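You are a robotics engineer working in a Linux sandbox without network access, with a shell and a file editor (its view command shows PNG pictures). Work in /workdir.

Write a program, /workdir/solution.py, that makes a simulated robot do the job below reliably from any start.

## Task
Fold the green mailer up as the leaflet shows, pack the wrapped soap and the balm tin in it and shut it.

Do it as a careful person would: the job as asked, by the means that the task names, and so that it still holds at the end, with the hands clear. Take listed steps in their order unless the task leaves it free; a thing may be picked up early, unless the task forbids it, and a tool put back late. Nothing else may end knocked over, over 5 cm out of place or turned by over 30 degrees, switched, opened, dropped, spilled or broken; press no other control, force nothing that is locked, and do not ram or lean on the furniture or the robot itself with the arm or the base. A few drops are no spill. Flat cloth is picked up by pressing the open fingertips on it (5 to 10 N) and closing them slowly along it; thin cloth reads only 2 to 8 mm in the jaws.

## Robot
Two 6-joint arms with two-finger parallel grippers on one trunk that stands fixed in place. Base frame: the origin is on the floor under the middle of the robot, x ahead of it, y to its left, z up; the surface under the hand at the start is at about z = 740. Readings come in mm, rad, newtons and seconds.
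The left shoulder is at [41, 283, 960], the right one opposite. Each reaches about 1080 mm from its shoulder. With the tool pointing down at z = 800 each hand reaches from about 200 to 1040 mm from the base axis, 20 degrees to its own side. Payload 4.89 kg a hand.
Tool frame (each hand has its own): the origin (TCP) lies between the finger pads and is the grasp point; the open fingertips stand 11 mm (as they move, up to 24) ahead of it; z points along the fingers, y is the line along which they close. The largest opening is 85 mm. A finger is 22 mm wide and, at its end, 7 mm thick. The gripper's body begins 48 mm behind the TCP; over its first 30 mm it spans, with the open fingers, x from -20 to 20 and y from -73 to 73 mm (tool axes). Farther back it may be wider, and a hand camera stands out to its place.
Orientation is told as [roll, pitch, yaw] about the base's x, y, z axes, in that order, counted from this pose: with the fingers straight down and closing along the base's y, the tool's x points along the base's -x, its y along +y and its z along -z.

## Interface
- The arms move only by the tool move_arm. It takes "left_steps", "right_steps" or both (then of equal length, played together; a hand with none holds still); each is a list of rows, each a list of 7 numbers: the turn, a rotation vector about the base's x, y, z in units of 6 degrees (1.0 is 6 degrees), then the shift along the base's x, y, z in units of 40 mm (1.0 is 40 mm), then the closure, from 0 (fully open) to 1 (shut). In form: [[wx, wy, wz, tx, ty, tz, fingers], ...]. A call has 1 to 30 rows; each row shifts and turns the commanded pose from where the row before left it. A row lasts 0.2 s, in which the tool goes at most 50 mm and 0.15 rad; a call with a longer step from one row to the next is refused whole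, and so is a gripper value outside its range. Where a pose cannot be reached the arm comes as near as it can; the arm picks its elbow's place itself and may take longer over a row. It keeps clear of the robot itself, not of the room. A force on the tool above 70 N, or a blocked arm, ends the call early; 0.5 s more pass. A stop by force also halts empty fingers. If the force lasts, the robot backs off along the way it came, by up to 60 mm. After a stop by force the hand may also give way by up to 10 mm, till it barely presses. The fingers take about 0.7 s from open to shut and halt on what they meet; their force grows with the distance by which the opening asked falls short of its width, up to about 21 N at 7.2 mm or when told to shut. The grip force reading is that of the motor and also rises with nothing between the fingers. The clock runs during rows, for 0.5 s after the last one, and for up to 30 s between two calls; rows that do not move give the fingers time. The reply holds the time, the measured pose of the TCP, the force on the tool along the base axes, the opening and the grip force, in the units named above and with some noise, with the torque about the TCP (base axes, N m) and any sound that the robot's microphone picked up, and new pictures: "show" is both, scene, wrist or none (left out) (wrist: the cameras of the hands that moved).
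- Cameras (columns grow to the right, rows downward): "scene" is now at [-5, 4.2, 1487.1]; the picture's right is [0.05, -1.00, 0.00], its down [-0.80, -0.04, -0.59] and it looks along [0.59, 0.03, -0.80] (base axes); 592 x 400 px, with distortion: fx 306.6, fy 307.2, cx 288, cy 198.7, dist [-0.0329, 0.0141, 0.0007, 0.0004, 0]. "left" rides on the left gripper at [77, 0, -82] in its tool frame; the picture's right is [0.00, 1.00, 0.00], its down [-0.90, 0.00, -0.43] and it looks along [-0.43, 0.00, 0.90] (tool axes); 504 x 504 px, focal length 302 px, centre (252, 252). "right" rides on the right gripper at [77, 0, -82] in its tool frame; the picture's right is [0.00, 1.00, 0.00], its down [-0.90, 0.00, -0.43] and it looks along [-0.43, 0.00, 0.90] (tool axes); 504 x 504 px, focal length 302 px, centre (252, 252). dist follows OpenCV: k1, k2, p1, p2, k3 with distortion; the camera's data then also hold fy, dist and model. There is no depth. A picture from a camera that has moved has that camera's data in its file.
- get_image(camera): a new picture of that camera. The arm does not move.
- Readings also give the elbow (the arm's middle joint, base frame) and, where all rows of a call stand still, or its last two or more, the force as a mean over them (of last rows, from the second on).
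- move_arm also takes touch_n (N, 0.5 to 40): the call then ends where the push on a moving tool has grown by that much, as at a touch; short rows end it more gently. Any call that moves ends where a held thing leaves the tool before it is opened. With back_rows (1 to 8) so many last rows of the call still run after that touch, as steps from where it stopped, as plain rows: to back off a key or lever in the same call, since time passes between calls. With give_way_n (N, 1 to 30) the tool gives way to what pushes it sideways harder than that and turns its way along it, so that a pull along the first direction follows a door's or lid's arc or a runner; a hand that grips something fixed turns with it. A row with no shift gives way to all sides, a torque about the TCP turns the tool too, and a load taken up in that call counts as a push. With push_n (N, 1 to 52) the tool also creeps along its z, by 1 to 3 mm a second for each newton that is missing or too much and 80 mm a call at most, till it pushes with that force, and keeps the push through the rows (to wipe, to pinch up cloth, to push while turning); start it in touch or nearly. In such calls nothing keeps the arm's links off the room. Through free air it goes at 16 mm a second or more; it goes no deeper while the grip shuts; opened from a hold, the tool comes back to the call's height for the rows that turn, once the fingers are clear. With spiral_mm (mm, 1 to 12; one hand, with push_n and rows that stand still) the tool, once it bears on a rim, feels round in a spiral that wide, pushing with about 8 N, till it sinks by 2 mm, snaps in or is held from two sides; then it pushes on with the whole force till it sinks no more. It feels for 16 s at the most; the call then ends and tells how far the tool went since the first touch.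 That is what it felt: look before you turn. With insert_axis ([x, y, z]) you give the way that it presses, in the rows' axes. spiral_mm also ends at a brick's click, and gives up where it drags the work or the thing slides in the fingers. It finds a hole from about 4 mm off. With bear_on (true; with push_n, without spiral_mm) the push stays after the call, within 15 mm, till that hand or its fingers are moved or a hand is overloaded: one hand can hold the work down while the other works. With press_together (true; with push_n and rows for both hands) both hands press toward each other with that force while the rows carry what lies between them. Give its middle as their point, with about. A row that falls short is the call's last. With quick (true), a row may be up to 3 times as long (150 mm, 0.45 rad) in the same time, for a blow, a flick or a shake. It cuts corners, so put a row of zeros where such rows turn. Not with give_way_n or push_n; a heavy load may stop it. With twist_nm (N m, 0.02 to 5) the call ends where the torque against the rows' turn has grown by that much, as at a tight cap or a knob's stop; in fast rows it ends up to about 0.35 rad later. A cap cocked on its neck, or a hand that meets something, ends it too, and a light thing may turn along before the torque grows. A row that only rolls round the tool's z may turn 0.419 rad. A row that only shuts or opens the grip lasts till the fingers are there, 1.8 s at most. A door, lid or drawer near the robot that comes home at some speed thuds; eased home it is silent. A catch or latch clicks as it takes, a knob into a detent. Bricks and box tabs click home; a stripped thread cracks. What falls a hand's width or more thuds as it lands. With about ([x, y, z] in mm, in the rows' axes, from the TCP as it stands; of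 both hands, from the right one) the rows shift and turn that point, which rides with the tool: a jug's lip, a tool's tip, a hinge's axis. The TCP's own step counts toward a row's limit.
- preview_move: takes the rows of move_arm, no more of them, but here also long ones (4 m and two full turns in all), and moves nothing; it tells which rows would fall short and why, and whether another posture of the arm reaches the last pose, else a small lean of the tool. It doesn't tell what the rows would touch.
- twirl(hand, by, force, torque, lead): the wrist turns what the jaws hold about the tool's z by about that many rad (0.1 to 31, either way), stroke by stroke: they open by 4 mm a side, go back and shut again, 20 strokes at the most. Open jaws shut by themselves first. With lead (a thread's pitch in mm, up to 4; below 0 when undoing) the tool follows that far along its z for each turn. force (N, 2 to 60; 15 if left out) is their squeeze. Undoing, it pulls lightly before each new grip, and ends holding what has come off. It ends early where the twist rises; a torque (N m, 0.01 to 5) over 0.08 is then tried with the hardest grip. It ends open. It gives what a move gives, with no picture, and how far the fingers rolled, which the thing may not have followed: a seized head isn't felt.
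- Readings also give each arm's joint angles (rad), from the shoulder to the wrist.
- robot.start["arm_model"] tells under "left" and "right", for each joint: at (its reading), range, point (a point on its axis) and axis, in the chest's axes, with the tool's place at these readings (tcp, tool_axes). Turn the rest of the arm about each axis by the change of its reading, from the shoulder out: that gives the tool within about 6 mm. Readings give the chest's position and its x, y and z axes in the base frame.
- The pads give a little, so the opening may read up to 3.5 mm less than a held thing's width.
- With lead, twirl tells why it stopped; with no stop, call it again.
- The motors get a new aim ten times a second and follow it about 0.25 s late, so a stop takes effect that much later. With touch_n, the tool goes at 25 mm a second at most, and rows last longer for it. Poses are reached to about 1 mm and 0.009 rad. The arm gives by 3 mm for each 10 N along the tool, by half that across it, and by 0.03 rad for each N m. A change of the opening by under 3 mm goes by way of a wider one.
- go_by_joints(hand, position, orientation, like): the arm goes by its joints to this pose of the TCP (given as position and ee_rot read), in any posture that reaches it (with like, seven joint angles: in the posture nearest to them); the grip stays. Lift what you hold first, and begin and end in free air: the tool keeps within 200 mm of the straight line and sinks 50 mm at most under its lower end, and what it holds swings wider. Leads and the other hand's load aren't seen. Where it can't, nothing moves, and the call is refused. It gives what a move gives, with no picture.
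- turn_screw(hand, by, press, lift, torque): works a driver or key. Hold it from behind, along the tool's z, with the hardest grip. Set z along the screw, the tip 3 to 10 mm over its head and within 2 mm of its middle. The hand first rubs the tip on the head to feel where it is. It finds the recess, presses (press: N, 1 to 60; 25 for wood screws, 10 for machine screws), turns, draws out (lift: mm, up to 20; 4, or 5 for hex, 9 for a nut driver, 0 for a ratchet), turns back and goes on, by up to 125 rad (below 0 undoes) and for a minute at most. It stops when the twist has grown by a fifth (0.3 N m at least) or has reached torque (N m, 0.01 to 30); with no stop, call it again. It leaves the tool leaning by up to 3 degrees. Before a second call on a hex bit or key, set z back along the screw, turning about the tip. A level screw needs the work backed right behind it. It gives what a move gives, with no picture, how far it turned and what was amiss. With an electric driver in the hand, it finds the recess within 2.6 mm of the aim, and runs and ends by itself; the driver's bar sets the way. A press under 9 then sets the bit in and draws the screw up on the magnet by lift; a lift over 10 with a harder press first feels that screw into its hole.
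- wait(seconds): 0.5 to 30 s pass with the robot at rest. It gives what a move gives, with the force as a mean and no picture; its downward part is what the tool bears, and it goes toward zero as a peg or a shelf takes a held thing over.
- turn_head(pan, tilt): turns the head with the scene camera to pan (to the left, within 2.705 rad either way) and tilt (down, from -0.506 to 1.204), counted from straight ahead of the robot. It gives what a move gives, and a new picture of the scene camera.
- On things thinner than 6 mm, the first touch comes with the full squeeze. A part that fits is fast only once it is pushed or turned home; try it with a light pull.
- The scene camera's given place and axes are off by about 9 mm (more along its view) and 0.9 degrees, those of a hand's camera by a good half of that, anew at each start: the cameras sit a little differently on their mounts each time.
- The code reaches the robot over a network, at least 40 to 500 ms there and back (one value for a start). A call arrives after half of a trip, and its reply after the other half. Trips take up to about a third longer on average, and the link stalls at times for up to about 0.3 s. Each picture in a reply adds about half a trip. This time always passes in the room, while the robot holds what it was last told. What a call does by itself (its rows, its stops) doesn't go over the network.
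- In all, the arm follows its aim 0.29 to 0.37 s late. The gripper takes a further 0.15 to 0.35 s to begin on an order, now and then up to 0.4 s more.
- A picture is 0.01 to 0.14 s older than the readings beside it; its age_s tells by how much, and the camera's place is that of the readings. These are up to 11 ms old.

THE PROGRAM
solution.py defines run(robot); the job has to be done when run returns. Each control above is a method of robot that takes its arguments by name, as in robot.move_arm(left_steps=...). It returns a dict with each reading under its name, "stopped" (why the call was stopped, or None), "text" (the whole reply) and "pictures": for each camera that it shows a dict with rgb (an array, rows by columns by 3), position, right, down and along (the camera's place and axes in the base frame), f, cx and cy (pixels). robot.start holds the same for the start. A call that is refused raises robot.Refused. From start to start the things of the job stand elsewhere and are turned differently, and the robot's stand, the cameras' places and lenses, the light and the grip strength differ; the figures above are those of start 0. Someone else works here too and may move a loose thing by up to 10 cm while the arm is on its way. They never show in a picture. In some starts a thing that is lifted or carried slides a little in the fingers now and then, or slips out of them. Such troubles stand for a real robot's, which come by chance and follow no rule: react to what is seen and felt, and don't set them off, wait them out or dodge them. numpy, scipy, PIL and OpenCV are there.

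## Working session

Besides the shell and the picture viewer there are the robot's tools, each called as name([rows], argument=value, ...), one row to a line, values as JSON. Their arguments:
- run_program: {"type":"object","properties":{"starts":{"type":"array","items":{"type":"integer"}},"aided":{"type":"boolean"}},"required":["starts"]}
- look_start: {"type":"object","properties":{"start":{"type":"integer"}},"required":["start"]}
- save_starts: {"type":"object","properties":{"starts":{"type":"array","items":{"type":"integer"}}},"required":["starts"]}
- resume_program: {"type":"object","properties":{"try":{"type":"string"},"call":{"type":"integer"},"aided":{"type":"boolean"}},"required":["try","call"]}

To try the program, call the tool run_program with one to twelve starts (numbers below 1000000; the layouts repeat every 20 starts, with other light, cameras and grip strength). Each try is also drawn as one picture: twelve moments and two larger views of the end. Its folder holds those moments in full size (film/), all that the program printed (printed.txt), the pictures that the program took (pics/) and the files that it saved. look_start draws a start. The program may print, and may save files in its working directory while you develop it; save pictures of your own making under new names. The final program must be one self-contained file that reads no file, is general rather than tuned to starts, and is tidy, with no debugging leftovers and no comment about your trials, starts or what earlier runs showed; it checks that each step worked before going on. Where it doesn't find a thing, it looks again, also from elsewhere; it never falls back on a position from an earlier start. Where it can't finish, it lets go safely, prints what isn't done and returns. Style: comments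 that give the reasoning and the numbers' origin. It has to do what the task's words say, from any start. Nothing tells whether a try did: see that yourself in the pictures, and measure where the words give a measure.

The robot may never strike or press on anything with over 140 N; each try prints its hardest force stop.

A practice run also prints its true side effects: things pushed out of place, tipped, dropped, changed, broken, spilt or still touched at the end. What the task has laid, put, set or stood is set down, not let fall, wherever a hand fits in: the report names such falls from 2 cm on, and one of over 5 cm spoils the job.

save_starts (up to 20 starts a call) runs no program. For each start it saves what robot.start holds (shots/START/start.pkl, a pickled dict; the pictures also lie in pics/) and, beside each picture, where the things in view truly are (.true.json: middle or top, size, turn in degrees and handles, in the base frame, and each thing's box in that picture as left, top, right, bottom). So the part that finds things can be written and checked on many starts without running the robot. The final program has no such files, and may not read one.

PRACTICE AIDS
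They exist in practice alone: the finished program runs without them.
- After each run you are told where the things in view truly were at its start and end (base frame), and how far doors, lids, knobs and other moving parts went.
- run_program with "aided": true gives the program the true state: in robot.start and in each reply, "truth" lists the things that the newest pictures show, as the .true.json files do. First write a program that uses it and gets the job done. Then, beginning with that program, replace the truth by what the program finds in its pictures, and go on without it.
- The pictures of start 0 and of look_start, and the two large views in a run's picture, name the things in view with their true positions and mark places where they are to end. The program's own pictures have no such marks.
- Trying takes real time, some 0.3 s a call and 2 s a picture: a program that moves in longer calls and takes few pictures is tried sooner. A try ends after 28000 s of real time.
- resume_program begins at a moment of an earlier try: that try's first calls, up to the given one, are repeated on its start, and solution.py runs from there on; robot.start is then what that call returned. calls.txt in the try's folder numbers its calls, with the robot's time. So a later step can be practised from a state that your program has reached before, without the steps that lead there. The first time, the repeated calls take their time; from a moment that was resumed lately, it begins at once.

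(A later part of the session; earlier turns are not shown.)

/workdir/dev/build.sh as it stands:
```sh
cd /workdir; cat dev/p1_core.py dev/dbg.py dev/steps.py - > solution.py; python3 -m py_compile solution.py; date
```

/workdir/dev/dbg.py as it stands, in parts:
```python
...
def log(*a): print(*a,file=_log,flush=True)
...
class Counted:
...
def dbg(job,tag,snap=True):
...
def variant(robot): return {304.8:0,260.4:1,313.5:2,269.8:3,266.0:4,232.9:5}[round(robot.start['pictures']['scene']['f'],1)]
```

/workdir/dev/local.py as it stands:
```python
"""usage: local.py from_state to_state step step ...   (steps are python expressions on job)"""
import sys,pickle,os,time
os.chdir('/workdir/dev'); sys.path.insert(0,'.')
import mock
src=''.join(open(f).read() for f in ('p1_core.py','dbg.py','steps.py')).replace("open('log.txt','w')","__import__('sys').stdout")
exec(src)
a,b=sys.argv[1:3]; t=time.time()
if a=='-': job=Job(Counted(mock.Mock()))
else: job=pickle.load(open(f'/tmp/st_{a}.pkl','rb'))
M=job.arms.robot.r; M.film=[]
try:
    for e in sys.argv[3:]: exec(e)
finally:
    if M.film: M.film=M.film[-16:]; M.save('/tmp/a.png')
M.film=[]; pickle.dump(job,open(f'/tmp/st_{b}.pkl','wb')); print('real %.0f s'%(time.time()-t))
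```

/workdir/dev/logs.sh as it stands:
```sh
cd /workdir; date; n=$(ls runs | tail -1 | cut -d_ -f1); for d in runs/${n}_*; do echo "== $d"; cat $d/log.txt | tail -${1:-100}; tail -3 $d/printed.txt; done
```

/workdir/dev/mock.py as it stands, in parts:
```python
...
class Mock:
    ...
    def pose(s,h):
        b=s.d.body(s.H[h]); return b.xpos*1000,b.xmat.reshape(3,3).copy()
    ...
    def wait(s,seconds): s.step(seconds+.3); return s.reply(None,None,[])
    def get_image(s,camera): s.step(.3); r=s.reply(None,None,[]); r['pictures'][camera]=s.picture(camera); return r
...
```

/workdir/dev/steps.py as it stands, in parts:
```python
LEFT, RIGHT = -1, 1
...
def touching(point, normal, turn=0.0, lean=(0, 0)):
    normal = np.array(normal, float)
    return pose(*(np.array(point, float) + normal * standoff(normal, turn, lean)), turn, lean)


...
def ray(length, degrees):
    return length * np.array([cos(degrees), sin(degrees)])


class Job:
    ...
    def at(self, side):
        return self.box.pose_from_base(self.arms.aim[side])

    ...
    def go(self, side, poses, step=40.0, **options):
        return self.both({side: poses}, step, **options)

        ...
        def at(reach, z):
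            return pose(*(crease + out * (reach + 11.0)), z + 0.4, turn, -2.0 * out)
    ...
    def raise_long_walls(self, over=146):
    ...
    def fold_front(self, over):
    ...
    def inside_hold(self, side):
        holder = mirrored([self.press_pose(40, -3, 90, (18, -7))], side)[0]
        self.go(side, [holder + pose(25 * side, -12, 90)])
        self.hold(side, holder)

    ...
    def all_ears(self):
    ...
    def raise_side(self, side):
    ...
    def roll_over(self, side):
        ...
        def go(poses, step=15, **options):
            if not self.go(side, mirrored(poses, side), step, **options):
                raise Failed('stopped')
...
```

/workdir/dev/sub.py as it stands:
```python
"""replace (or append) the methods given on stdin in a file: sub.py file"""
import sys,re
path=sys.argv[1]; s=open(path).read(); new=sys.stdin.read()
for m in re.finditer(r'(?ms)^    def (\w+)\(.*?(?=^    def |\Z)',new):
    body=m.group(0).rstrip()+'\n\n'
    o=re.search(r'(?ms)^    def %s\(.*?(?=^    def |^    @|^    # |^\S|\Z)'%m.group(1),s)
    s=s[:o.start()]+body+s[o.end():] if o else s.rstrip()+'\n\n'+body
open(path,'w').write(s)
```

```bash
cd /workdir && python3 dev/sub.py dev/steps.py <<'EOF'
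    def fold_back(self, over):
        x = -20.0

        def jaws(point, gap, lean=0.0):
            y, z = point - ray(gap / 2, -lean)
            return pose(x, y, z, 90, (0, lean), gap)

        def on_flap(wall, flap, lid=6):
            return (56, 0.75) + ray(64.2, wall) + ray(109.3, wall + lid) + ray(35, flap)

        def on_face(wall, along, lean=20):
            y, z = (56, 0.75) + ray(along, wall)
            normal = np.r_[0, ray(1, wall - 90)]
            return touching((x, y, z) + 0.75 * normal, normal, 90, (0, lean))
        self.go(RIGHT, [jaws((290, 55), 50)], rest=1)
        self.go(RIGHT, [jaws((289, 13), 50)] + [jaws((229.5, -20) + ray(59, a), 50) for a in (35, 48, 60, 70)] + [jaws((254.5 - 20, 36), 50)], 10)
        dbg(self, 'behind')
        self.go(RIGHT, [jaws(on_flap(0, 88, 0), 0)], 5, rest=3)
        dbg(self, 'pinched')
        self.go(RIGHT, [jaws(on_flap(a, 88), 0) for a in (0, 12, 25, 38, 50)], 25)
        dbg(self, 'half')
        self.go(RIGHT, [jaws(on_flap(50, 90), 30)], 5, rest=2)
        self.go(RIGHT, [jaws(on_flap(a, a + 50), 30, max(0, a - 80) / 2) for a in (60, 75, 90, 105, 120)], 25)
        dbg(self, 'plough')
        self.go(RIGHT, [jaws(on_flap(122, 90) - (0, 33), 30, 25), on_face(130, 140, 25), on_face(136, 55)], 15)
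        dbg(self, 'slid')
        self.go(RIGHT, [on_face(over + 2, 52)], 4)
        self.arms.wait(3)
        dbg(self, 'back over')
        self.go(RIGHT, [pose(x, 40, 62, 90, (0, 20)), pose(20, 120, 70, 90, (10, 20)), pose(220, 190, 90, 60, (10, 0))], 30)
        dbg(self, 'back free')
        self.go(RIGHT, [pose(240, -130, 80), pose(30, -140, 40, 0, (0, -30))])
EOF
python3 dev/local.py 0 a "M.eye=(60,-480,60)" "job.fold_back(146)" "job.fold_front(146)" && cp /tmp/a.png /tmp/a1.png && python3 dev/local.py a b "job.all_ears()" && python3 dev/local.py b c "job.raise_side(RIGHT)" "job.roll_over(RIGHT)"
```

```text
#17 t36 behind: Lf[-1,0,26] Rf[0,1,1] box[0,0,1;-0,0] T=85  | l_pad-base:8 l_pad-lo:7 r_pad-T:6 
#18 t38 pinched: Lf[0,1,26] Rf[-1,0,0] box[0,0,1;0,0] T=89  | r_pad-T:15 l_pad-lo:7 
#19 t41 half: Lf[0,1,25] Rf[-1,-1,-3] box[1,0,1;0,0] B=50 L=5 T=35  | r_pad-T:20 l_pad-lo:8 
#21 t46 plough: Lf[-1,0,26] box[0,0,1;0,0] B=15 L=-2 T=48  | r_pad-T:0 l_pad-lo:7 
#22 t50 slid: Lf[-1,0,26] box[0,0,1;0,0]   | l_pad-lo:7 
#24 t55 back over: Lf[-2,0,25] box[0,0,1;0,0]   | l_pad-lo:7 
#25 t58 back free: Lf[-1,0,26] box[0,0,1;0,0]   | l_pad-lo:7 
#29 t70 front over: Lf[-1,0,26] Rf[1,0,2] box[-1,2,1;1,0] F=146 lfe=-2 rfe=-2  | l_pad-lo:8 r_pad-F:2 rfe-ro:1 base-lfe:6 base-rfe:6 lfe-lo:1 
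#30 t73 front free: Lf[-1,0,26] box[-1,2,1;1,0] F=85 lfe=-0 rfe=-0  | r_pad-F:1 l_pad-lo:7 
real 17 s
#37 t90 ear over: Rf[1,0,25] box[0,0,1;0,0] F=87  | r_link2-F:3 r_pad-base:19 
#38 t92 ear free: Rf[1,0,25] box[0,0,1;0,0]   | r_pad-base:20 r_link2-F:2 
#41 t99 ear over: Rf[0,0,25] box[0,0,1;0,0] lfe=119  | r_pad-base:20 r_link2-F:1 l_pad-lfe:1 l_fol-lfe:1 
#42 t101 ear free: Rf[0,0,25] box[0,0,1;0,0] F=85 lfe=67  | r_pad-base:21 l_fol-lfe:1 
#51 t121 ear over: Lf[0,0,25] box[0,0,1;0,0]   | r_pad-base:21 l_pad-base:22 
#52 t123 ear free: Lf[0,0,25] box[0,0,1;0,0]   | l_pad-base:22 
#55 t130 ear over: Lf[0,0,25] box[0,0,1;0,0] F=88 rfe=119  | l_pad-base:22 l_link2-F:2 r_pad-rfe:1 r_fol-rfe:1 
#56 t132 ear free: Lf[0,0,25] box[0,0,1;0,0] F=85 rfe=68  | l_pad-base:22 r_fol-rfe:1 
real 13 s
#59 t140 edge: Lf[-1,0,25] Rf[7,0,3] box[0,0,1;0,0]   | l_pad-base:22 r_pad-table:2 r_pad-ri:3 
#60 t142 lifted: Lf[-1,0,25] Rf[5,0,8] box[0,0,1;0,0] rt=2 ri=63  | l_pad-base:22 r_pad-ri:4 
#62 t147 free: Lf[0,0,25] box[0,0,1;0,0] rt=0 ri=29  | l_pad-base:22 
#63 t151 half: Lf[0,0,25] box[0,0,1;0,0] F=79 rfe=76 ro=45 rt=6 ri=45  | l_pad-base:22 r_fol-ri:0 rfe-ro:0 r_pad-ri:1 
#64 t154 upright: Lf[0,0,25] box[0,0,1;0,0] F=81 rfe=87 ro=82 rt=9 ri=57  | l_pad-base:22 rfe-ro:0 r_pad-ri:1 
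#65 t156 sprung: Lf[0,0,25] box[0,0,1;0,0] F=83 rfe=77 ro=40 rt=1 ri=30  | l_pad-base:22 rfe-ro:0 r_pad-ri:1 r_fol-ri:0 
#67 t160 r0: Lf[0,0,25] box[0,0,1;0,0] F=82 rfe=88 ro=87 rt=5 ri=42  | l_pad-base:22 rfe-ro:0 r_fol-ri:0 r_pad-ri:1 
#68 t162 r1: Lf[0,0,25] box[0,0,1;0,0] rfe=91 ro=91 rt=9 ri=55  | l_pad-base:22 rfe-ro:1 r_pad-ri:1 rfe-rt:0 
#69 t163 r2: Lf[0,0,25] box[0,0,1;0,0] rfe=89 ro=90 rt=25 ri=67  | l_pad-base:22 rfe-ro:0 r_pad-ri:1 
#70 t165 r3: Lf[0,0,25] Rf[0,0,1] box[0,0,1;0,0] F=83 rt=50 ri=75  | l_pad-base:22 rfe-ro:0 r_pad-ri:1 rfe-rt:1 
#71 t166 r4: Lf[0,0,25] Rf[0,0,1] box[0,0,1;0,0] ro=89 rt=65 ri=88  | l_pad-base:22 rfe-ro:0 r_pad-ri:1 r_pad-ro:2 rfe-rt:0 
#72 t168 r5: Lf[0,0,25] Rf[0,0,1] box[0,0,1;0,0] F=85 rt=70 ri=101  | l_pad-base:22 rfe-rt:1 r_pad-ro:1 r_pad-ri:1 rfe-ro:0 
  ## 73 sound: click
#73 t170 pinched: Lf[0,0,25] Rf[0,0,5] box[0,0,1;0,0] F=88 ro=90 rt=91 ri=90 AIMr[0,0,1,0,0,0,6]  | l_pad-base:22 l_link2-F:1 rfe-ro:1 r_pad-ro:21 r_pad-ri:21 
#74 t171 opened: Lf[0,0,25] box[0,0,1;0,0]   | l_pad-base:22 rfe-ro:0 
real 10 s
```

```bash
cd /workdir && python3 dev/sub.py dev/steps.py <<'EOF'
    def fold_back(self, over):
        x = -20.0

        def jaws(point, gap, lean=0.0):
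            y, z = point - ray(gap / 2, -lean)
            return pose(x, y, z, 90, (0, lean), gap)

        def on_flap(wall, lid=6):
            flap = max(88, wall * 0.75 + 52)
            return jaws((56, 0.75) + ray(64.2, wall) + ray(109.3, wall + lid) + ray(35, flap), 0, min(0, 90 - flap))

        def on_face(wall, along, lean=10):
            y, z = (56, 0.75) + ray(along, wall)
            normal = np.r_[0, ray(1, wall - 90)]
            return touching((x, y, z) + 0.75 * normal, normal, 90, (0, lean))
        self.go(RIGHT, [jaws((290, 55), 50)], rest=1)
        self.go(RIGHT, [jaws((289, 13), 50)] + [jaws((229.5, -20) + ray(59, a), 50) for a in (35, 48, 60, 70)] + [jaws((234.5, 36), 50)], 10)
        dbg(self, 'behind')
        self.go(RIGHT, [on_flap(0, 0)], 5, rest=3)
        dbg(self, 'pinched')
        self.go(RIGHT, [on_flap(a) for a in np.linspace(0, 108, 10)], 30, rest=5)
        dbg(self, 'pulled')
        self.go(RIGHT, [on_flap(a) for a in (96, 84, 72, 60)], 30)
        self.go(RIGHT, [self.at(RIGHT) + pose(0, 0, 0, gap=50)], rest=2)
        dbg(self, 'released')
        self.go(RIGHT, [self.at(RIGHT) + pose(0, 0, 45), pose(x, 210, 235, 90), pose(x, 230, 125, 90)])
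        self.go(RIGHT, [pose(x, 150, 135, 90, (0, 5)), on_face(90, 150), on_face(105, 150), on_face(120, 145), on_face(130, 110), on_face(136, 55)], 25)
        dbg(self, 'slid')
        self.go(RIGHT, [on_face(over + 2, 52)], 4)
        self.arms.wait(3)
        dbg(self, 'back over')
        self.go(RIGHT, [pose(x, 40, 62, 90, (0, 15)), pose(20, 120, 70, 90, (10, 15)), pose(220, 190, 90, 60, (10, 0))], 30)
        dbg(self, 'back free')
        self.go(RIGHT, [pose(240, -130, 80), pose(30, -140, 40, 0, (0, -30))])
EOF
sed -i "s/self.press_pose(40, -3, 90, (18, -7))/self.press_pose(40, 0, 90, (18, -4))/" dev/steps.py
python3 dev/local.py 0 a "M.eye=(60,-480,60)" "job.fold_back(146)" "job.fold_front(146)" && cp /tmp/a.png /tmp/a1.png && python3 dev/local.py a b "job.all_ears()" && python3 dev/local.py b c "job.raise_side(RIGHT)" "job.roll_over(RIGHT)"
```

```text
#17 t36 behind: Lf[-1,0,26] Rf[0,1,1] box[0,0,1;-0,0] T=85  | l_pad-base:8 l_pad-lo:7 r_pad-T:6 
#18 t38 pinched: Lf[0,1,26] Rf[-1,0,0] box[0,0,1;0,0] T=89  | r_pad-T:15 l_pad-lo:7 
#19 t44 pulled: Lf[0,0,26] Rf[-1,2,-3] box[0,0,1;-0,0] B=109 L=4 T=20  | r_pad-T:20 l_pad-lo:8 
#21 t48 released: Lf[0,0,26] box[0,0,1;-0,0] B=52 L=-0 T=51  | r_pad-T:14 l_pad-lo:8 
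#23 t54 slid: Lf[-2,0,26] box[0,0,1;-0,0] B=133 L=1 T=49  | l_pad-lo:8 r_link-T:0 r_fol-L:7 r_link2-T:6 r_pad-L:3 
#25 t59 back over: Lf[-3,0,26] Rf[1,0,2] box[0,-1,1;-0,0] B=145 lbe=-1 rbe=-1  | r_pad-B:2 l_pad-lo:7 base-lbe:5 base-rbe:5 rbe-ro:1 lbe-lo:1 
#26 t62 back free: Lf[-3,0,26] box[0,-1,1;-0,0] B=83 L=-0 lbe=-0 rbe=-0  | r_pad-B:1 l_pad-lo:7 r_link2-L:1 
#30 t75 front over: Lf[-1,0,26] Rf[1,0,2] box[0,1,1;0,0] F=147 lfe=-2 rfe=-2  | l_pad-lo:8 r_pad-F:2 lfe-lo:2 base-lfe:7 rfe-ro:2 base-rfe:7 
#31 t77 front free: Lf[5,0,16] box[0,1,1;0,0] F=85 lfe=-0 rfe=-0  | r_pad-F:1 l_pad-lo:7 
real 26 s
#38 t94 ear over: Rf[1,0,26] box[0,0,1;0,0] B=87 lbe=119  | r_pad-base:18 r_link2-L:0 l_pad-lbe:1 l_fol-lbe:1 
#39 t96 ear free: Rf[0,0,26] box[0,0,1;0,0] B=84 lbe=67  | r_pad-base:19 l_pad-lbe:1 l_fol-lbe:1 
#42 t103 ear over: Rf[2,2,26] box[1,2,1;-2,0] F=87 B=83 lfe=123  | r_pad-base:20 l_pad-lfe:5 lfe-lo:15 l_fol-lfe:1 
#43 t105 ear free: Rf[1,1,26] box[1,2,1;-2,0] F=85 lfe=70  | r_pad-base:19 l_fol-lfe:1 
#52 t125 ear over: Lf[-1,0,26] box[0,0,1;0,0] B=89 rbe=119  | r_pad-base:19 l_pad-base:20 l_link2-L:0 r_pad-rbe:1 r_fol-rbe:1 
#53 t127 ear free: Lf[0,0,26] box[0,0,1;0,0] B=85 rbe=67  | l_pad-base:20 r_pad-rbe:1 
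#56 t134 ear over: Lf[0,0,26] box[0,0,1;0,0] F=88 B=84 rfe=119  | l_pad-base:20 lfe-lo:0 r_pad-rfe:1 r_fol-rfe:1 
#57 t136 ear free: Lf[0,0,26] box[0,0,1;0,0] F=86 rfe=68  | l_pad-base:20 r_fol-rfe:1 
real 14 s
#60 t144 edge: Lf[-1,0,26] Rf[5,0,0] box[0,0,1;0,0]   | l_pad-base:20 r_pad-table:1 r_pad-ri:3 
#61 t146 lifted: Lf[-1,0,26] Rf[5,0,8] box[0,0,1;0,0] rt=2 ri=63  | l_pad-base:21 r_pad-ri:3 
#63 t152 free: Lf[0,0,26] box[0,0,1;0,0] rt=0 ri=29  | l_pad-base:21 
#64 t155 half: Lf[0,0,26] box[0,0,1;0,0] F=79 B=77 rfe=76 rbe=74 ro=44 rt=6 ri=46  | l_pad-base:20 r_fol-ri:1 rfe-ro:0 rbe-ro:0 r_pad-ri:1 
#65 t159 upright: Lf[0,0,26] box[0,0,1;0,0] F=81 rfe=87 rbe=87 ro=82 rt=9 ri=57  | l_pad-base:20 rfe-ro:0 rbe-ro:0 r_pad-ri:1 
#66 t160 sprung: Lf[0,0,26] box[0,0,1;0,0] F=83 B=79 rfe=77 rbe=73 ro=38 rt=1 ri=30  | l_pad-base:20 rfe-ro:0 rbe-ro:0 r_pad-ri:1 r_fol-ri:0 
#68 t165 r0: Lf[0,0,26] box[0,0,1;0,0] F=82 B=77 rfe=88 rbe=88 ro=87 rt=5 ri=43  | l_pad-base:20 rfe-ro:0 rbe-ro:0 r_fol-ri:0 r_pad-ri:1 
#69 t166 r1: Lf[0,0,26] box[0,0,1;0,0] rfe=90 rbe=91 ro=91 rt=9 ri=55  | l_pad-base:20 rfe-ro:0 rbe-ro:0 r_pad-ri:1 rfe-rt:0 rbe-rt:1 
#70 t167 r2: Lf[0,0,26] box[0,0,1;0,0] F=83 B=78 rfe=89 rbe=89 ro=89 rt=25 ri=67  | l_pad-base:20 rfe-ro:0 rbe-ro:0 r_pad-ri:1 
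#71 t169 r3: Lf[0,0,26] Rf[0,0,1] box[0,0,1;0,0] ro=88 rt=47 ri=77  | l_pad-base:20 rfe-ro:0 rbe-ro:0 r_pad-ri:1 rbe-rt:1 r_pad-ro:0 
#72 t171 r4: Lf[0,0,26] Rf[0,0,2] box[0,0,1;0,0] B=80 rt=45 ri=107  | l_pad-base:21 rfe-ro:0 rbe-ro:1 rbe-rt:11 r_pad-ri:2 rbe-ri:10 r_pad-ro:2 
#73 t172 r5: Lf[0,0,26] Rf[-1,0,4] box[0,0,1;0,0] ro=89 ri=124  | l_pad-base:20 rfe-ro:1 rbe-rt:65 rbe-ri:49 r_pad-ro:3 r_pad-ri:4 rfe-ri:2 
#74 t174 pinched: Lf[9,0,27] Rf[-17,0,0] box[0,0,1;0,0] F=84 B=82 rbe=90 rt=48 ri=132 AIMr[0,0,2,0,0,0,5]  | l_pad-base:21 rfe-rt:9 rfe-ri:25 rbe-rt:353 rbe-ri:208 r_pad-ro:20 r_pad-ri:12 
#75 t176 opened: Lf[0,0,26] box[0,0,1;0,0] rbe=89 rt=44 ri=117  | l_pad-base:20 rfe-ro:0 rbe-ro:1 rbe-rt:6 rbe-ri:4 r_pad-ri:1 
real 11 s
```

```bash
cd /workdir && sh dev/build.sh <<'EOF'
def run(robot):
    v=variant(robot); job=Job(Counted(robot)); over=(146,153,160)[v]
    def look():
        r=job.arms.robot.get_image(camera='scene'); job.arms.reply={**job.arms.reply,**r}
    try:
        job.raise_long_walls(); job.fold_back(over); job.fold_front(over); look(); job.all_ears(); job.go(RIGHT,[pose(150,-20,130)],show='both'); dbg(job,'ears'); job.raise_side(RIGHT); job.roll_over(RIGHT)
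    except Failed as e: log(e)
EOF
```

```text
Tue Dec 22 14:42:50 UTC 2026
```

run_program(starts=[6,26,46], aided=true)

```text
start 6: the program ran to its end; ended at 189 s after 77 calls; force stops 0; side effects: gift box is still touched; gift box right inner is still touched; picture: runs/013_start6/film.png
truly, at the start (base frame, mm): green mailer middle [522.0, -26.0, 741.0], turned -82.0 degrees; wrapped soap middle [431.0, 236.0, 750.0], turned -143.0 degrees; green mailer inside top [526.0, -26.0, 742.0], turned -82.0 degrees; balm tin middle [432.0, -361.0, 749.0], turned -90.0 degrees; green mailer left back ear middle [591.0, 98.0, 741.0], turned to 0.0 degrees (shut 90.0, open 0.0); green mailer left wall top middle [500.0, 130.0, 741.0], turned to 0.0 degrees (shut 90.0, open 0.0); green mailer left outer wall middle [505.0, 96.0, 741.0], turned to -0.0 degrees (shut 90.0, open 0.0); green mailer left inner wall middle [495.0, 163.0, 741.0], turned to 0.0 degrees (shut 90.0, open 0.0); green mailer left lid wing middle [681.0, 104.0, 741.0], turned to 0.0 degrees (shut 90.0, open 0.0); green mailer back wall middle [609.0, -14.0, 741.0], turned to -0.0 degrees (shut 90.0, open 0.0); green mailer left front ear middle [420.0, 74.0, 741.0], turned to -0.0 degrees (shut 90.0, open 0.0); green mailer lid middle [695.0, -2.0, 741.0], turned to -0.0 degrees (shut 90.0, open 0.0); green mailer right inner wall middle [548.0, -215.0, 741.0], turned to 0.0 degrees (shut 90.0, open 0.0); green mailer right wall top middle [544.0, -182.0, 741.0], turned to 0.0 degrees (shut 90.0, open 0.0); green mailer tuck flap middle [778.0, 10.0, 741.0], turned to -0.0 degrees (shut 90.0, open 0.0); green mailer front wall middle [435.0, -38.0, 741.0], turned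 to 0.0 degrees (shut 90.0, open 0.0)
truly, at the end (base frame, mm): green mailer middle [526.0, -30.0, 741.0], turned -81.0 degrees; wrapped soap middle [431.0, 236.0, 750.0], turned -143.0 degrees; green mailer inside top [530.0, -29.0, 742.0], turned -81.0 degrees; balm tin middle [432.0, -361.0, 749.0], turned -90.0 degrees; green mailer right wall top middle [540.0, -119.0, 807.0], turned to 20.1 degrees (shut 90.0, open 0.0); green mailer right inner wall middle [536.0, -95.0, 789.0], turned to 111.4 degrees (shut 90.0, open 0.0); green mailer right outer wall middle [540.0, -120.0, 773.0], turned to 89.8 degrees (shut 90.0, open 0.0); green mailer right front ear middle [498.0, -124.0, 778.0], turned to 89.4 degrees (shut 90.0, open 0.0); green mailer right back ear middle [584.0, -110.0, 779.0], turned to 89.4 degrees (shut 90.0, open 0.0); green mailer left front ear middle [467.0, 60.0, 777.0], turned to 66.5 degrees (shut 90.0, open 0.0); green mailer left back ear middle [557.0, 75.0, 778.0], turned to 66.5 degrees (shut 90.0, open 0.0); green mailer left outer wall middle [507.0, 92.0, 741.0], turned to 0.0 degrees (shut 90.0, open 0.0); green mailer front wall middle [460.0, -40.0, 771.0], turned to 70.6 degrees (shut 90.0, open 0.0); green mailer back wall middle [594.0, -19.0, 770.0], turned to 66.9 degrees (shut 90.0, open 0.0); green mailer left wall top middle [502.0, 126.0, 741.0], turned to 0.9 degrees (shut 90.0, open 0.0); green mailer right lid wing middle [644.0, -119.0, 852.0], turned to 0.0 degrees (shut 90.0, open 0.0)
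truly, parts that move: green mailer left back ear turns from 90 (shut) to 0 (open) degrees: 0 at the start, -11.6 to 120.4 on the way, 66.5 at the end; green mailer left wall top turns from 90 (shut) to 0 (open) degrees: 0 at the start, 0 to 1.8 on the way, 0.9 at the end; green mailer left outer wall turns from 90 (shut) to 0 (open) degrees: -0 at the start, -0.1 to 0.3 on the way, 0 at the end; green mailer left inner wall turns from 90 (shut) to 0 (open) degrees: 0 at the start, 0 to 0 on the way, -0 at the end; green mailer left lid wing turns from 90 (shut) to 0 (open) degrees: 0 at the start, 0 to 0 on the way, 0 at the end; green mailer back wall turns from 90 (shut) to 0 (open) degrees: -0 at the start, -0 to 146.1 on the way, 66.9 at the end; green mailer left front ear turns from 90 (shut) to 0 (open) degrees: -0 at the start, -11.4 to 120.3 on the way, 66.5 at the end; green mailer lid turns from 90 (shut) to 0 (open) degrees: -0 at the start, -0 to 5.8 on the way, 0.9 at the end

start 26: the program ran to its end; ended at 197 s after 77 calls; force stops 0; side effects: gift box is still touched; gift box right inner is still touched; picture: runs/013_start26/film.png
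truly, at the start (base frame, mm): green mailer middle [522.0, -26.0, 741.0], turned -82.0 degrees; wrapped soap middle [431.0, 237.0, 750.0], turned -143.0 degrees; green mailer inside top [526.0, -25.0, 742.0], turned -82.0 degrees; balm tin middle [432.0, -360.0, 749.0], turned -89.0 degrees; leaflet middle [794.0, 360.0, 873.0], turned -108.0 degrees; green mailer left inner wall middle [495.0, 163.0, 741.0], turned to 0.0 degrees (shut 90.0, open 0.0); green mailer left back ear middle [591.0, 98.0, 741.0], turned to 0.0 degrees (shut 90.0, open 0.0); green mailer left wall top middle [500.0, 130.0, 741.0], turned to 0.0 degrees (shut 90.0, open 0.0); green mailer left lid wing middle [681.0, 104.0, 741.0], turned to 0.0 degrees (shut 90.0, open 0.0); green mailer left outer wall middle [504.0, 96.0, 741.0], turned to -0.0 degrees (shut 90.0, open 0.0); green mailer right inner wall middle [548.0, -215.0, 741.0], turned to 0.0 degrees (shut 90.0, open 0.0); green mailer right wall top middle [544.0, -182.0, 741.0], turned to 0.0 degrees (shut 90.0, open 0.0); green mailer left front ear middle [420.0, 74.0, 741.0], turned to -0.0 degrees (shut 90.0, open 0.0); green mailer back wall middle [609.0, -14.0, 741.0], turned to -0.0 degrees (shut 90.0, open 0.0); green mailer right outer wall middle [539.0, -148.0, 741.0], turned to -0.0 degrees (shut 90.0, open 0.0); green mailer lid middle [695.0, -2.0, 741.0], turned to -0.0 degrees (shut 90.0, open 0.0)
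truly, at the end (base frame, mm): green mailer middle [528.0, -29.0, 741.0], turned -80.0 degrees; wrapped soap middle [431.0, 237.0, 750.0], turned -143.0 degrees; green mailer inside top [532.0, -28.0, 742.0], turned -80.0 degrees; balm tin middle [432.0, -360.0, 749.0], turned -89.0 degrees; green mailer right wall top middle [544.0, -117.0, 807.0], turned to 19.7 degrees (shut 90.0, open 0.0); green mailer right inner wall middle [540.0, -93.0, 789.0], turned to 110.2 degrees (shut 90.0, open 0.0); green mailer right outer wall middle [544.0, -118.0, 773.0], turned to 89.7 degrees (shut 90.0, open 0.0); green mailer right front ear middle [502.0, -123.0, 778.0], turned to 89.3 degrees (shut 90.0, open 0.0); green mailer left front ear middle [467.0, 60.0, 777.0], turned to 67.3 degrees (shut 90.0, open 0.0); green mailer left back ear middle [557.0, 77.0, 778.0], turned to 65.4 degrees (shut 90.0, open 0.0); green mailer left outer wall middle [507.0, 93.0, 741.0], turned to 0.0 degrees (shut 90.0, open 0.0); green mailer front wall middle [463.0, -40.0, 771.0], turned to 70.8 degrees (shut 90.0, open 0.0); green mailer back wall middle [596.0, -17.0, 771.0], turned to 67.1 degrees (shut 90.0, open 0.0); green mailer left wall top middle [501.0, 126.0, 741.0], turned to 0.8 degrees (shut 90.0, open 0.0); green mailer right lid wing middle [648.0, -116.0, 852.0], turned to 0.0 degrees (shut 90.0, open 0.0); green mailer lid middle [628.0, -11.0, 851.0], turned to 0.5 degrees (shut 90.0, open 0.0)
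truly, parts that move: green mailer left inner wall turns from 90 (shut) to 0 (open) degrees: 0 at the start, 0 to 0 on the way, -0 at the end; green mailer left back ear turns from 90 (shut) to 0 (open) degrees: 0 at the start, -27.6 to 123.5 on the way, 65.4 at the end; green mailer left wall top turns from 90 (shut) to 0 (open) degrees: 0 at the start, 0 to 2.3 on the way, 0.8 at the end; green mailer left lid wing turns from 90 (shut) to 0 (open) degrees: 0 at the start, 0 to 0 on the way, 0 at the end; green mailer left outer wall turns from 90 (shut) to 0 (open) degrees: -0 at the start, -0.1 to 0.2 on the way, 0 at the end; green mailer right inner wall turns from 90 (shut) to 0 (open) degrees: 0 at the start, 0 to 114.8 on the way, 110.2 at the end; green mailer right wall top turns from 90 (shut) to 0 (open) degrees: 0 at the start, 0 to 20.6 on the way, 19.7 at the end; green mailer left front ear turns from 90 (shut) to 0 (open) degrees: -0 at the start, -20.3 to 121.5 on the way, 67.3 at the end

start 46: the program ran to its end; ended at 184 s after 77 calls; force stops 0; side effects: gift box is still touched; gift box right inner is still touched; picture: runs/013_start46/film.png
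truly, at the start (base frame, mm): green mailer middle [522.0, -26.0, 741.0], turned -82.0 degrees; wrapped soap middle [431.0, 236.0, 750.0], turned -143.0 degrees; green mailer inside top [526.0, -26.0, 742.0], turned -82.0 degrees; balm tin middle [432.0, -361.0, 749.0], turned -90.0 degrees; green mailer right inner wall middle [548.0, -215.0, 741.0], turned to 0.0 degrees (shut 90.0, open 0.0); green mailer right wall top middle [544.0, -182.0, 741.0], turned to 0.0 degrees (shut 90.0, open 0.0); green mailer right outer wall middle [539.0, -148.0, 741.0], turned to -0.0 degrees (shut 90.0, open 0.0); green mailer right back ear middle [623.0, -126.0, 741.0], turned to 0.0 degrees (shut 90.0, open 0.0); green mailer right front ear middle [452.0, -150.0, 741.0], turned to -0.0 degrees (shut 90.0, open 0.0); green mailer left inner wall middle [495.0, 163.0, 741.0], turned to 0.0 degrees (shut 90.0, open 0.0); green mailer left wall top middle [500.0, 130.0, 741.0], turned to 0.0 degrees (shut 90.0, open 0.0); green mailer left outer wall middle [505.0, 96.0, 741.0], turned to -0.0 degrees (shut 90.0, open 0.0); green mailer left back ear middle [591.0, 98.0, 741.0], turned to 0.0 degrees (shut 90.0, open 0.0); green mailer right lid wing middle [711.0, -107.0, 741.0], turned to 0.0 degrees (shut 90.0, open 0.0); green mailer left front ear middle [420.0, 74.0, 741.0], turned to -0.0 degrees (shut 90.0, open 0.0); green mailer left lid wing middle [681.0, 104.0, 741.0], turned to 0.0 degrees (shut 90.0, open 0.0)
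truly, at the end (base frame, mm): green mailer middle [526.0, -29.0, 741.0], turned -80.0 degrees; wrapped soap middle [431.0, 236.0, 750.0], turned -143.0 degrees; green mailer inside top [530.0, -28.0, 742.0], turned -80.0 degrees; balm tin middle [432.0, -361.0, 749.0], turned -90.0 degrees; green mailer right wall top middle [541.0, -118.0, 807.0], turned to 21.9 degrees (shut 90.0, open 0.0); green mailer right inner wall middle [537.0, -95.0, 788.0], turned to 111.6 degrees (shut 90.0, open 0.0); green mailer right outer wall middle [541.0, -119.0, 773.0], turned to 89.9 degrees (shut 90.0, open 0.0); green mailer right front ear middle [500.0, -123.0, 778.0], turned to 89.7 degrees (shut 90.0, open 0.0); green mailer right back ear middle [583.0, -109.0, 778.0], turned to 89.4 degrees (shut 90.0, open 0.0); green mailer left front ear middle [467.0, 61.0, 777.0], turned to 65.5 degrees (shut 90.0, open 0.0); green mailer left back ear middle [554.0, 75.0, 777.0], turned to 67.1 degrees (shut 90.0, open 0.0); green mailer left outer wall middle [506.0, 92.0, 741.0], turned to 0.0 degrees (shut 90.0, open 0.0); green mailer front wall middle [461.0, -40.0, 771.0], turned to 71.9 degrees (shut 90.0, open 0.0); green mailer back wall middle [592.0, -18.0, 771.0], turned to 69.9 degrees (shut 90.0, open 0.0); green mailer left wall top middle [500.0, 126.0, 741.0], turned to 0.9 degrees (shut 90.0, open 0.0); green mailer right lid wing middle [639.0, -118.0, 854.0], turned to 0.0 degrees (shut 90.0, open 0.0)
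truly, parts that move: green mailer right inner wall turns from 90 (shut) to 0 (open) degrees: 0 at the start, 0 to 113.2 on the way, 111.6 at the end; green mailer right wall top turns from 90 (shut) to 0 (open) degrees: 0 at the start, 0 to 21.9 on the way, 21.9 at the end; green mailer right outer wall turns from 90 (shut) to 0 (open) degrees: -0 at the start, -0.1 to 90 on the way, 89.9 at the end; green mailer right back ear turns from 90 (shut) to 0 (open) degrees: 0 at the start, -46.4 to 119.5 on the way, 89.4 at the end; green mailer right front ear turns from 90 (shut) to 0 (open) degrees: -0 at the start, -33 to 120.7 on the way, 89.7 at the end; green mailer left inner wall turns from 90 (shut) to 0 (open) degrees: 0 at the start, 0 to 0.1 on the way, 0 at the end; green mailer left wall top turns from 90 (shut) to 0 (open) degrees: 0 at the start, 0 to 3.8 on the way, 0.9 at the end; green mailer left outer wall turns from 90 (shut) to 0 (open) degrees: -0 at the start, -2.6 to 0.1 on the way, 0 at the end
```

```bash
cd /workdir && sh dev/logs.sh
```

```text
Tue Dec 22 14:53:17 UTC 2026
== runs/013_start26
#5 t10 edge: Lf[-2,-3,20] Rf[1,-10,9] box[0,0,1;0,0] 
#6 t12 lifted: Lf[-2,2,20] Rf[2,-9,9] box[0,3,1;1,0] F=53
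#10 t23 edge: Lf[0,-2,21] Rf[0,9,1] box[0,-1,1;-1,0] F=22
#11 t25 lifted: Lf[-2,-4,21] Rf[1,3,2] box[0,-2,1;-1,0] T=64
#17 t39 behind: Lf[2,-5,22] Rf[1,2,0] box[0,0,1;0,0] T=87 lt=1
#18 t42 pinched: Lf[1,-4,23] Rf[0,-2,1] box[-1,0,1;0,0] T=89
#19 t48 pulled: Lf[2,-3,22] Rf[-4,-1,4] box[-1,0,1;0,0] B=107 L=7 T=19
#21 t52 released: Lf[2,-3,23] box[-1,0,1;0,0] B=55 L=1 T=37
#23 t58 slid: Lf[2,-4,23] box[-1,0,1;0,0] B=136 T=46
#25 t64 back over: Lf[1,-3,22] Rf[2,2,8] box[-1,0,1;0,0] B=152 lbe=-28 rbe=-28
#26 t68 back free: Lf[0,-2,23] box[-1,0,1;0,0] B=87 lbe=-9 rbe=-9 AIMr[3,-1,-3,0,0,0,0]
#30 t82 front over: Lf[0,0,21] Rf[1,-3,5] box[-1,5,1;1,0] F=150 lfe=-20 rfe=-20
#31 t85 front free: Lf[-1,-1,23] box[-1,5,1;1,0] F=85 lfe=-6 rfe=-6 AIMr[-2,-1,-3,0,0,0,0]
#39 t104 ear over: Rf[1,-2,19] box[0,0,1;0,0] B=88 lbe=124
#40 t106 ear free: Rf[2,-1,19] box[0,0,1;0,0] B=87 lbe=69
#43 t114 ear over: Rf[1,-2,19] box[0,0,1;0,0] F=84 lfe=121
#44 t116 ear free: Rf[1,-1,18] box[0,0,1;0,0] F=82 B=86 lfe=68 lbe=65
#53 t139 ear over: Lf[-2,-3,19] box[0,0,1;0,0] B=87 rbe=118
#54 t141 ear free: Lf[-3,-4,20] box[0,0,1;0,0] rbe=65 AIMr[0,-2,-3,0,0,0,0]
#57 t149 ear over: Lf[-1,-3,19] box[0,0,1;0,0] F=85 rfe=119
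#58 t151 ear free: Lf[-3,-3,20] box[0,0,1;0,0] rfe=66
#59 t153 ears: Lf[-2,-3,18] box[0,0,1;0,0] 
#62 t160 edge: Lf[-1,-2,18] Rf[4,0,5] box[0,0,1;0,0] 
#63 t163 lifted: Lf[-2,-2,18] Rf[4,0,6] box[-1,1,1;0,0] rt=7 ri=57
#65 t168 free: Lf[-3,-1,20] Rf[-1,0,-1] box[-1,1,1;0,0] rt=0 ri=25 AIMr[0,-2,-3,0,0,0,0]
#66 t172 half: Lf[-1,-2,20] Rf[1,1,0] box[-1,1,1;0,0] F=75 B=75 rfe=71 rbe=70 ro=41 rt=9 ri=47
#67 t175 upright: Lf[-2,-2,19] box[-1,1,1;0,0] F=72 B=70 rfe=86 rbe=86 ro=80 rt=13 ri=59
#68 t177 sprung: Lf[-3,-2,19] box[-1,1,1;0,0] rfe=66 rbe=65 ro=38 rt=1 ri=30
#70 t182 r0: Lf[-2,-1,19] box[-1,1,1;0,0] F=70 B=68 rfe=87 rbe=87 ro=84 rt=7 ri=46
#71 t184 r1: Lf[-2,-2,19] Rf[0,1,1] box[-1,1,1;0,0] rfe=89 rbe=89 ro=90 rt=10 ri=54
#72 t186 r2: Lf[-1,-1,18] Rf[0,1,2] box[-1,1,1;0,0] rt=12 ri=81
#73 t188 r3: Lf[-1,-3,19] Rf[-1,-2,5] box[-1,1,1;0,0] rt=5 ri=115
#74 t190 r4: Lf[1,0,18] Rf[-15,-5,24] box[0,1,1;0,0] rt=16 ri=113 AIMr[-1,4,10,0,0,-2,9]
#75 t191 r5: Lf[8,0,16] Rf[-25,-3,30] box[2,2,1;1,0] rt=18 AIMr[-1,7,14,0,0,-2,18]
#76 t194 pinched: Lf[9,0,16] Rf[-27,-5,33] box[3,2,1;1,0] rt=21 AIMr[-1,7,14,0,0,-2,30]
#77 t196 opened: Lf[7,0,16] Rf[-15,-4,35] box[4,1,1;1,0] F=71 rt=20 ri=110 AIMr[0,5,16,0,0,-2,4]
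== runs/013_start46
#5 t9 edge: Lf[-1,0,17] Rf[0,-10,5] box[0,1,1;0,0] 
#6 t11 lifted: Lf[-2,2,17] Rf[1,-4,3] box[-1,3,1;1,0] F=50
#10 t20 edge: Lf[-1,0,18] Rf[-1,7,3] box[1,0,1;0,0] F=21
#11 t22 lifted: Lf[-3,-4,19] box[0,-4,1;-1,0] T=19
#17 t34 behind: Lf[-2,-4,24] Rf[0,2,1] box[0,-1,1;0,0] T=85 lt=2
#18 t37 pinched: Lf[-2,-3,23] Rf[0,-2,-0] box[0,-2,1;0,0] T=88
#19 t42 pulled: Lf[-2,-3,24] Rf[-2,2,-2] box[0,-2,2;0,1] B=108 L=5 T=19 lo=-3 lt=4
#21 t46 released: Lf[-1,-2,23] box[1,-2,1;0,0] B=54 L=1 T=36 lo=-0 lt=2
#23 t52 slid: Lf[-1,-3,24] box[1,-2,1;0,0] B=135 T=45
#25 t58 back over: Lf[-1,-2,23] Rf[0,2,13] box[1,-2,1;0,0] B=158 lbe=-46 rbe=-46
#26 t62 back free: Lf[-2,-2,23] box[1,-2,1;0,0] B=91 lbe=-20 rbe=-20
#30 t75 front over: Lf[0,0,23] Rf[1,-5,13] box[0,3,1;1,0] F=155 B=90 lfe=-33 rfe=-33
#31 t77 front free: Lf[-1,-1,24] box[0,3,1;1,0] F=87 lfe=-12 rfe=-12
#39 t95 ear over: Rf[3,-6,24] box[0,1,1;0,0] B=88 lbe=122 lt=1
#40 t97 ear free: Rf[1,-4,24] box[0,1,1;0,0] lbe=68
#43 t105 ear over: Rf[1,-3,25] box[0,1,1;0,0] F=84 lfe=118
#44 t108 ear free: Rf[0,-3,24] box[0,1,1;0,0] lfe=66
#53 t129 ear over: Lf[-2,-4,22] box[0,0,1;0,0] B=89 rbe=120
#54 t131 ear free: Lf[-3,-4,22] box[0,0,1;0,0] rbe=66 AIMr[-2,-3,-1,0,0,0,0]
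#57 t138 ear over: Lf[-2,-4,22] box[0,1,1;0,0] F=87 rfe=120
#58 t140 ear free: Lf[-2,-4,22] box[0,1,1;0,0] F=85 rfe=66 rbe=64
#59 t142 ears: Lf[-1,-4,21] box[0,1,1;0,0] 
#62 t149 edge: Lf[-1,-4,21] Rf[8,-1,7] box[0,1,1;0,0] 
#63 t151 lifted: Lf[-2,-2,22] Rf[5,-2,8] box[0,1,1;0,0] rt=7 ri=55
#65 t156 free: Lf[-3,-2,21] box[0,1,1;0,0] rt=0 ri=24
#66 t160 half: Lf[-2,-3,20] box[0,1,1;0,0] F=76 B=74 rfe=72 rbe=70 ro=43 rt=9 ri=44
#67 t163 upright: Lf[-2,-3,21] box[0,1,1;0,0] F=73 B=70 rfe=86 rbe=85 ro=79 rt=13 ri=58 AIMr[1,-3,-1,0,0,0,0]
#68 t165 sprung: Lf[-3,-3,22] box[0,1,1;0,0] rfe=66 rbe=66 ro=37 rt=1 ri=29
#70 t170 r0: Lf[-2,-1,21] box[0,1,1;0,0] F=71 B=69 rfe=87 rbe=86 ro=83 rt=8 ri=46 AIMr[-1,-3,0,0,0,0,0]
#71 t171 r1: Lf[-1,-1,21] Rf[1,0,0] box[0,1,1;0,0] rfe=90 rbe=90 ro=90 rt=10 ri=54
#72 t173 r2: Lf[-2,-2,21] box[0,1,1;0,0] ro=88 rt=13 ri=80
#73 t175 r3: Lf[-1,-2,20] Rf[-1,2,1] box[0,1,1;0,0] ro=90 rt=9 ri=111
#74 t177 r4: Lf[0,-1,20] Rf[-16,-4,22] box[1,1,1;0,0] rt=16 ri=113 AIMr[-1,4,10,0,0,-1,8]
#75 t178 r5: Lf[4,-1,18] Rf[-23,-5,30] box[2,2,1;0,0] rt=18 AIMr[0,7,14,0,0,-2,18]
#76 t181 pinched: Lf[6,0,19] Rf[-25,-5,34] box[3,2,1;0,0] rt=22 AIMr[0,8,14,0,0,-2,28]
#77 t184 opened: Lf[6,-1,19] Rf[-13,-3,32] box[3,2,1;1,0] F=72 B=70 ri=112 AIMr[0,4,15,0,0,-2,4]
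== runs/013_start6
#5 t9 edge: Lf[-2,-2,19] Rf[1,-9,5] box[0,1,1;0,0] 
#6 t11 lifted: Lf[-1,2,20] Rf[0,-7,7] box[0,2,1;0,0] F=53
#10 t22 edge: Lf[-3,0,20] Rf[1,8,2] box[0,-1,1;0,0] F=22
#11 t25 lifted: Lf[-2,-3,21] Rf[2,5,5] box[1,-2,1;0,0] T=64
#17 t37 behind: Lf[0,-4,25] box[0,0,1;0,0] T=86 lt=2
#18 t40 pinched: Lf[0,-5,25] box[0,0,1;0,0] T=89
#19 t45 pulled: Lf[0,-4,25] box[0,0,2;0,0] B=108 L=6 T=19
#21 t49 released: Lf[0,-4,25] box[0,0,1;0,0] B=55 L=1 T=37
#23 t56 slid: Lf[-1,-5,25] Rf[-1,0,1] box[0,0,1;0,0] B=135 T=46
#25 t61 back over: Lf[0,-4,25] Rf[0,1,4] box[0,0,1;0,0] B=146 lbe=-12 rbe=-12
#26 t64 back free: Lf[-1,-3,24] Rf[-1,-1,1] box[0,0,1;0,0] B=82 lbe=-1 rbe=-1
#30 t77 front over: Lf[0,-2,24] Rf[0,-3,2] box[0,2,1;0,0] F=146 lfe=-11 rfe=-11
#31 t80 front free: Lf[0,-2,25] box[0,2,1;0,0] F=83 lfe=-1 rfe=-1
#39 t97 ear over: Rf[0,-5,23] box[0,0,1;0,0] B=88 lbe=120
#40 t99 ear free: Rf[0,-5,22] box[0,0,1;0,0] B=83 lbe=67
#43 t108 ear over: Rf[0,-4,23] box[0,0,1;0,0] lfe=120
#44 t111 ear free: Rf[-1,-4,23] box[0,1,1;0,0] F=82 lfe=67
#53 t132 ear over: Lf[-2,-4,21] box[0,0,1;0,0] B=87 rbe=120
#54 t134 ear free: Lf[-2,-3,21] box[0,0,1;0,0] B=83 rbe=67
#57 t142 ear over: Lf[-2,-3,21] box[0,0,1;0,0] F=84 rfe=121
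#58 t144 ear free: Lf[-2,-4,22] box[0,1,1;0,0] F=83 rfe=67
#59 t146 ears: Lf[-1,-3,21] box[0,1,1;0,0] 
#62 t153 edge: Lf[-2,-2,21] Rf[9,-1,4] box[0,1,1;0,0] 
#63 t155 lifted: Lf[-3,-2,20] box[0,1,1;-1,0] rt=10 ri=56
#65 t160 free: Lf[-3,-2,22] box[0,1,1;-1,0] rt=0 ri=26
#66 t164 half: Lf[-3,-2,20] Rf[2,0,0] box[0,1,1;-1,0] F=75 B=74 rfe=71 rbe=70 ro=42 rt=9 ri=48
#67 t167 upright: Lf[-3,-2,21] box[0,1,1;-1,0] F=71 B=69 rfe=86 rbe=85 ro=79 rt=12 ri=59
#68 t169 sprung: Lf[-3,-1,21] Rf[1,1,0] box[0,1,1;-1,0] rfe=67 rbe=67 ro=38 rt=1 ri=30
#70 t173 r0: Lf[-2,-1,21] box[0,1,1;-1,0] F=70 B=67 rfe=87 rbe=87 ro=84 rt=6 ri=45
#71 t175 r1: Lf[-2,-2,22] box[0,1,1;-1,0] rfe=90 rbe=89 ro=90 rt=10 ri=55
#72 t177 r2: Lf[-3,-2,21] Rf[0,0,1] box[0,1,1;-1,0] rt=12 ri=81
#73 t180 r3: Lf[-3,-1,21] Rf[-3,-1,3] box[0,1,1;-1,0] rt=5 ri=114
#74 t182 r4: Lf[-1,-1,19] Rf[-14,-5,22] box[0,1,1;0,0] rt=16 ri=113 AIMr[-1,5,10,0,0,-1,10]
#75 t183 r5: Lf[5,0,17] Rf[-19,-5,30] box[2,2,1;0,0] rt=18 AIMr[-1,7,13,0,0,-2,18]
#76 t186 pinched: Lf[6,0,19] Rf[-24,-5,32] box[3,2,1;0,0] rt=21 AIMr[-1,8,14,0,0,-2,30]
#77 t189 opened: Lf[6,0,19] Rf[-13,-4,32] box[3,2,1;0,0] F=71 rt=19 AIMr[0,5,15,0,0,-2,6]
```

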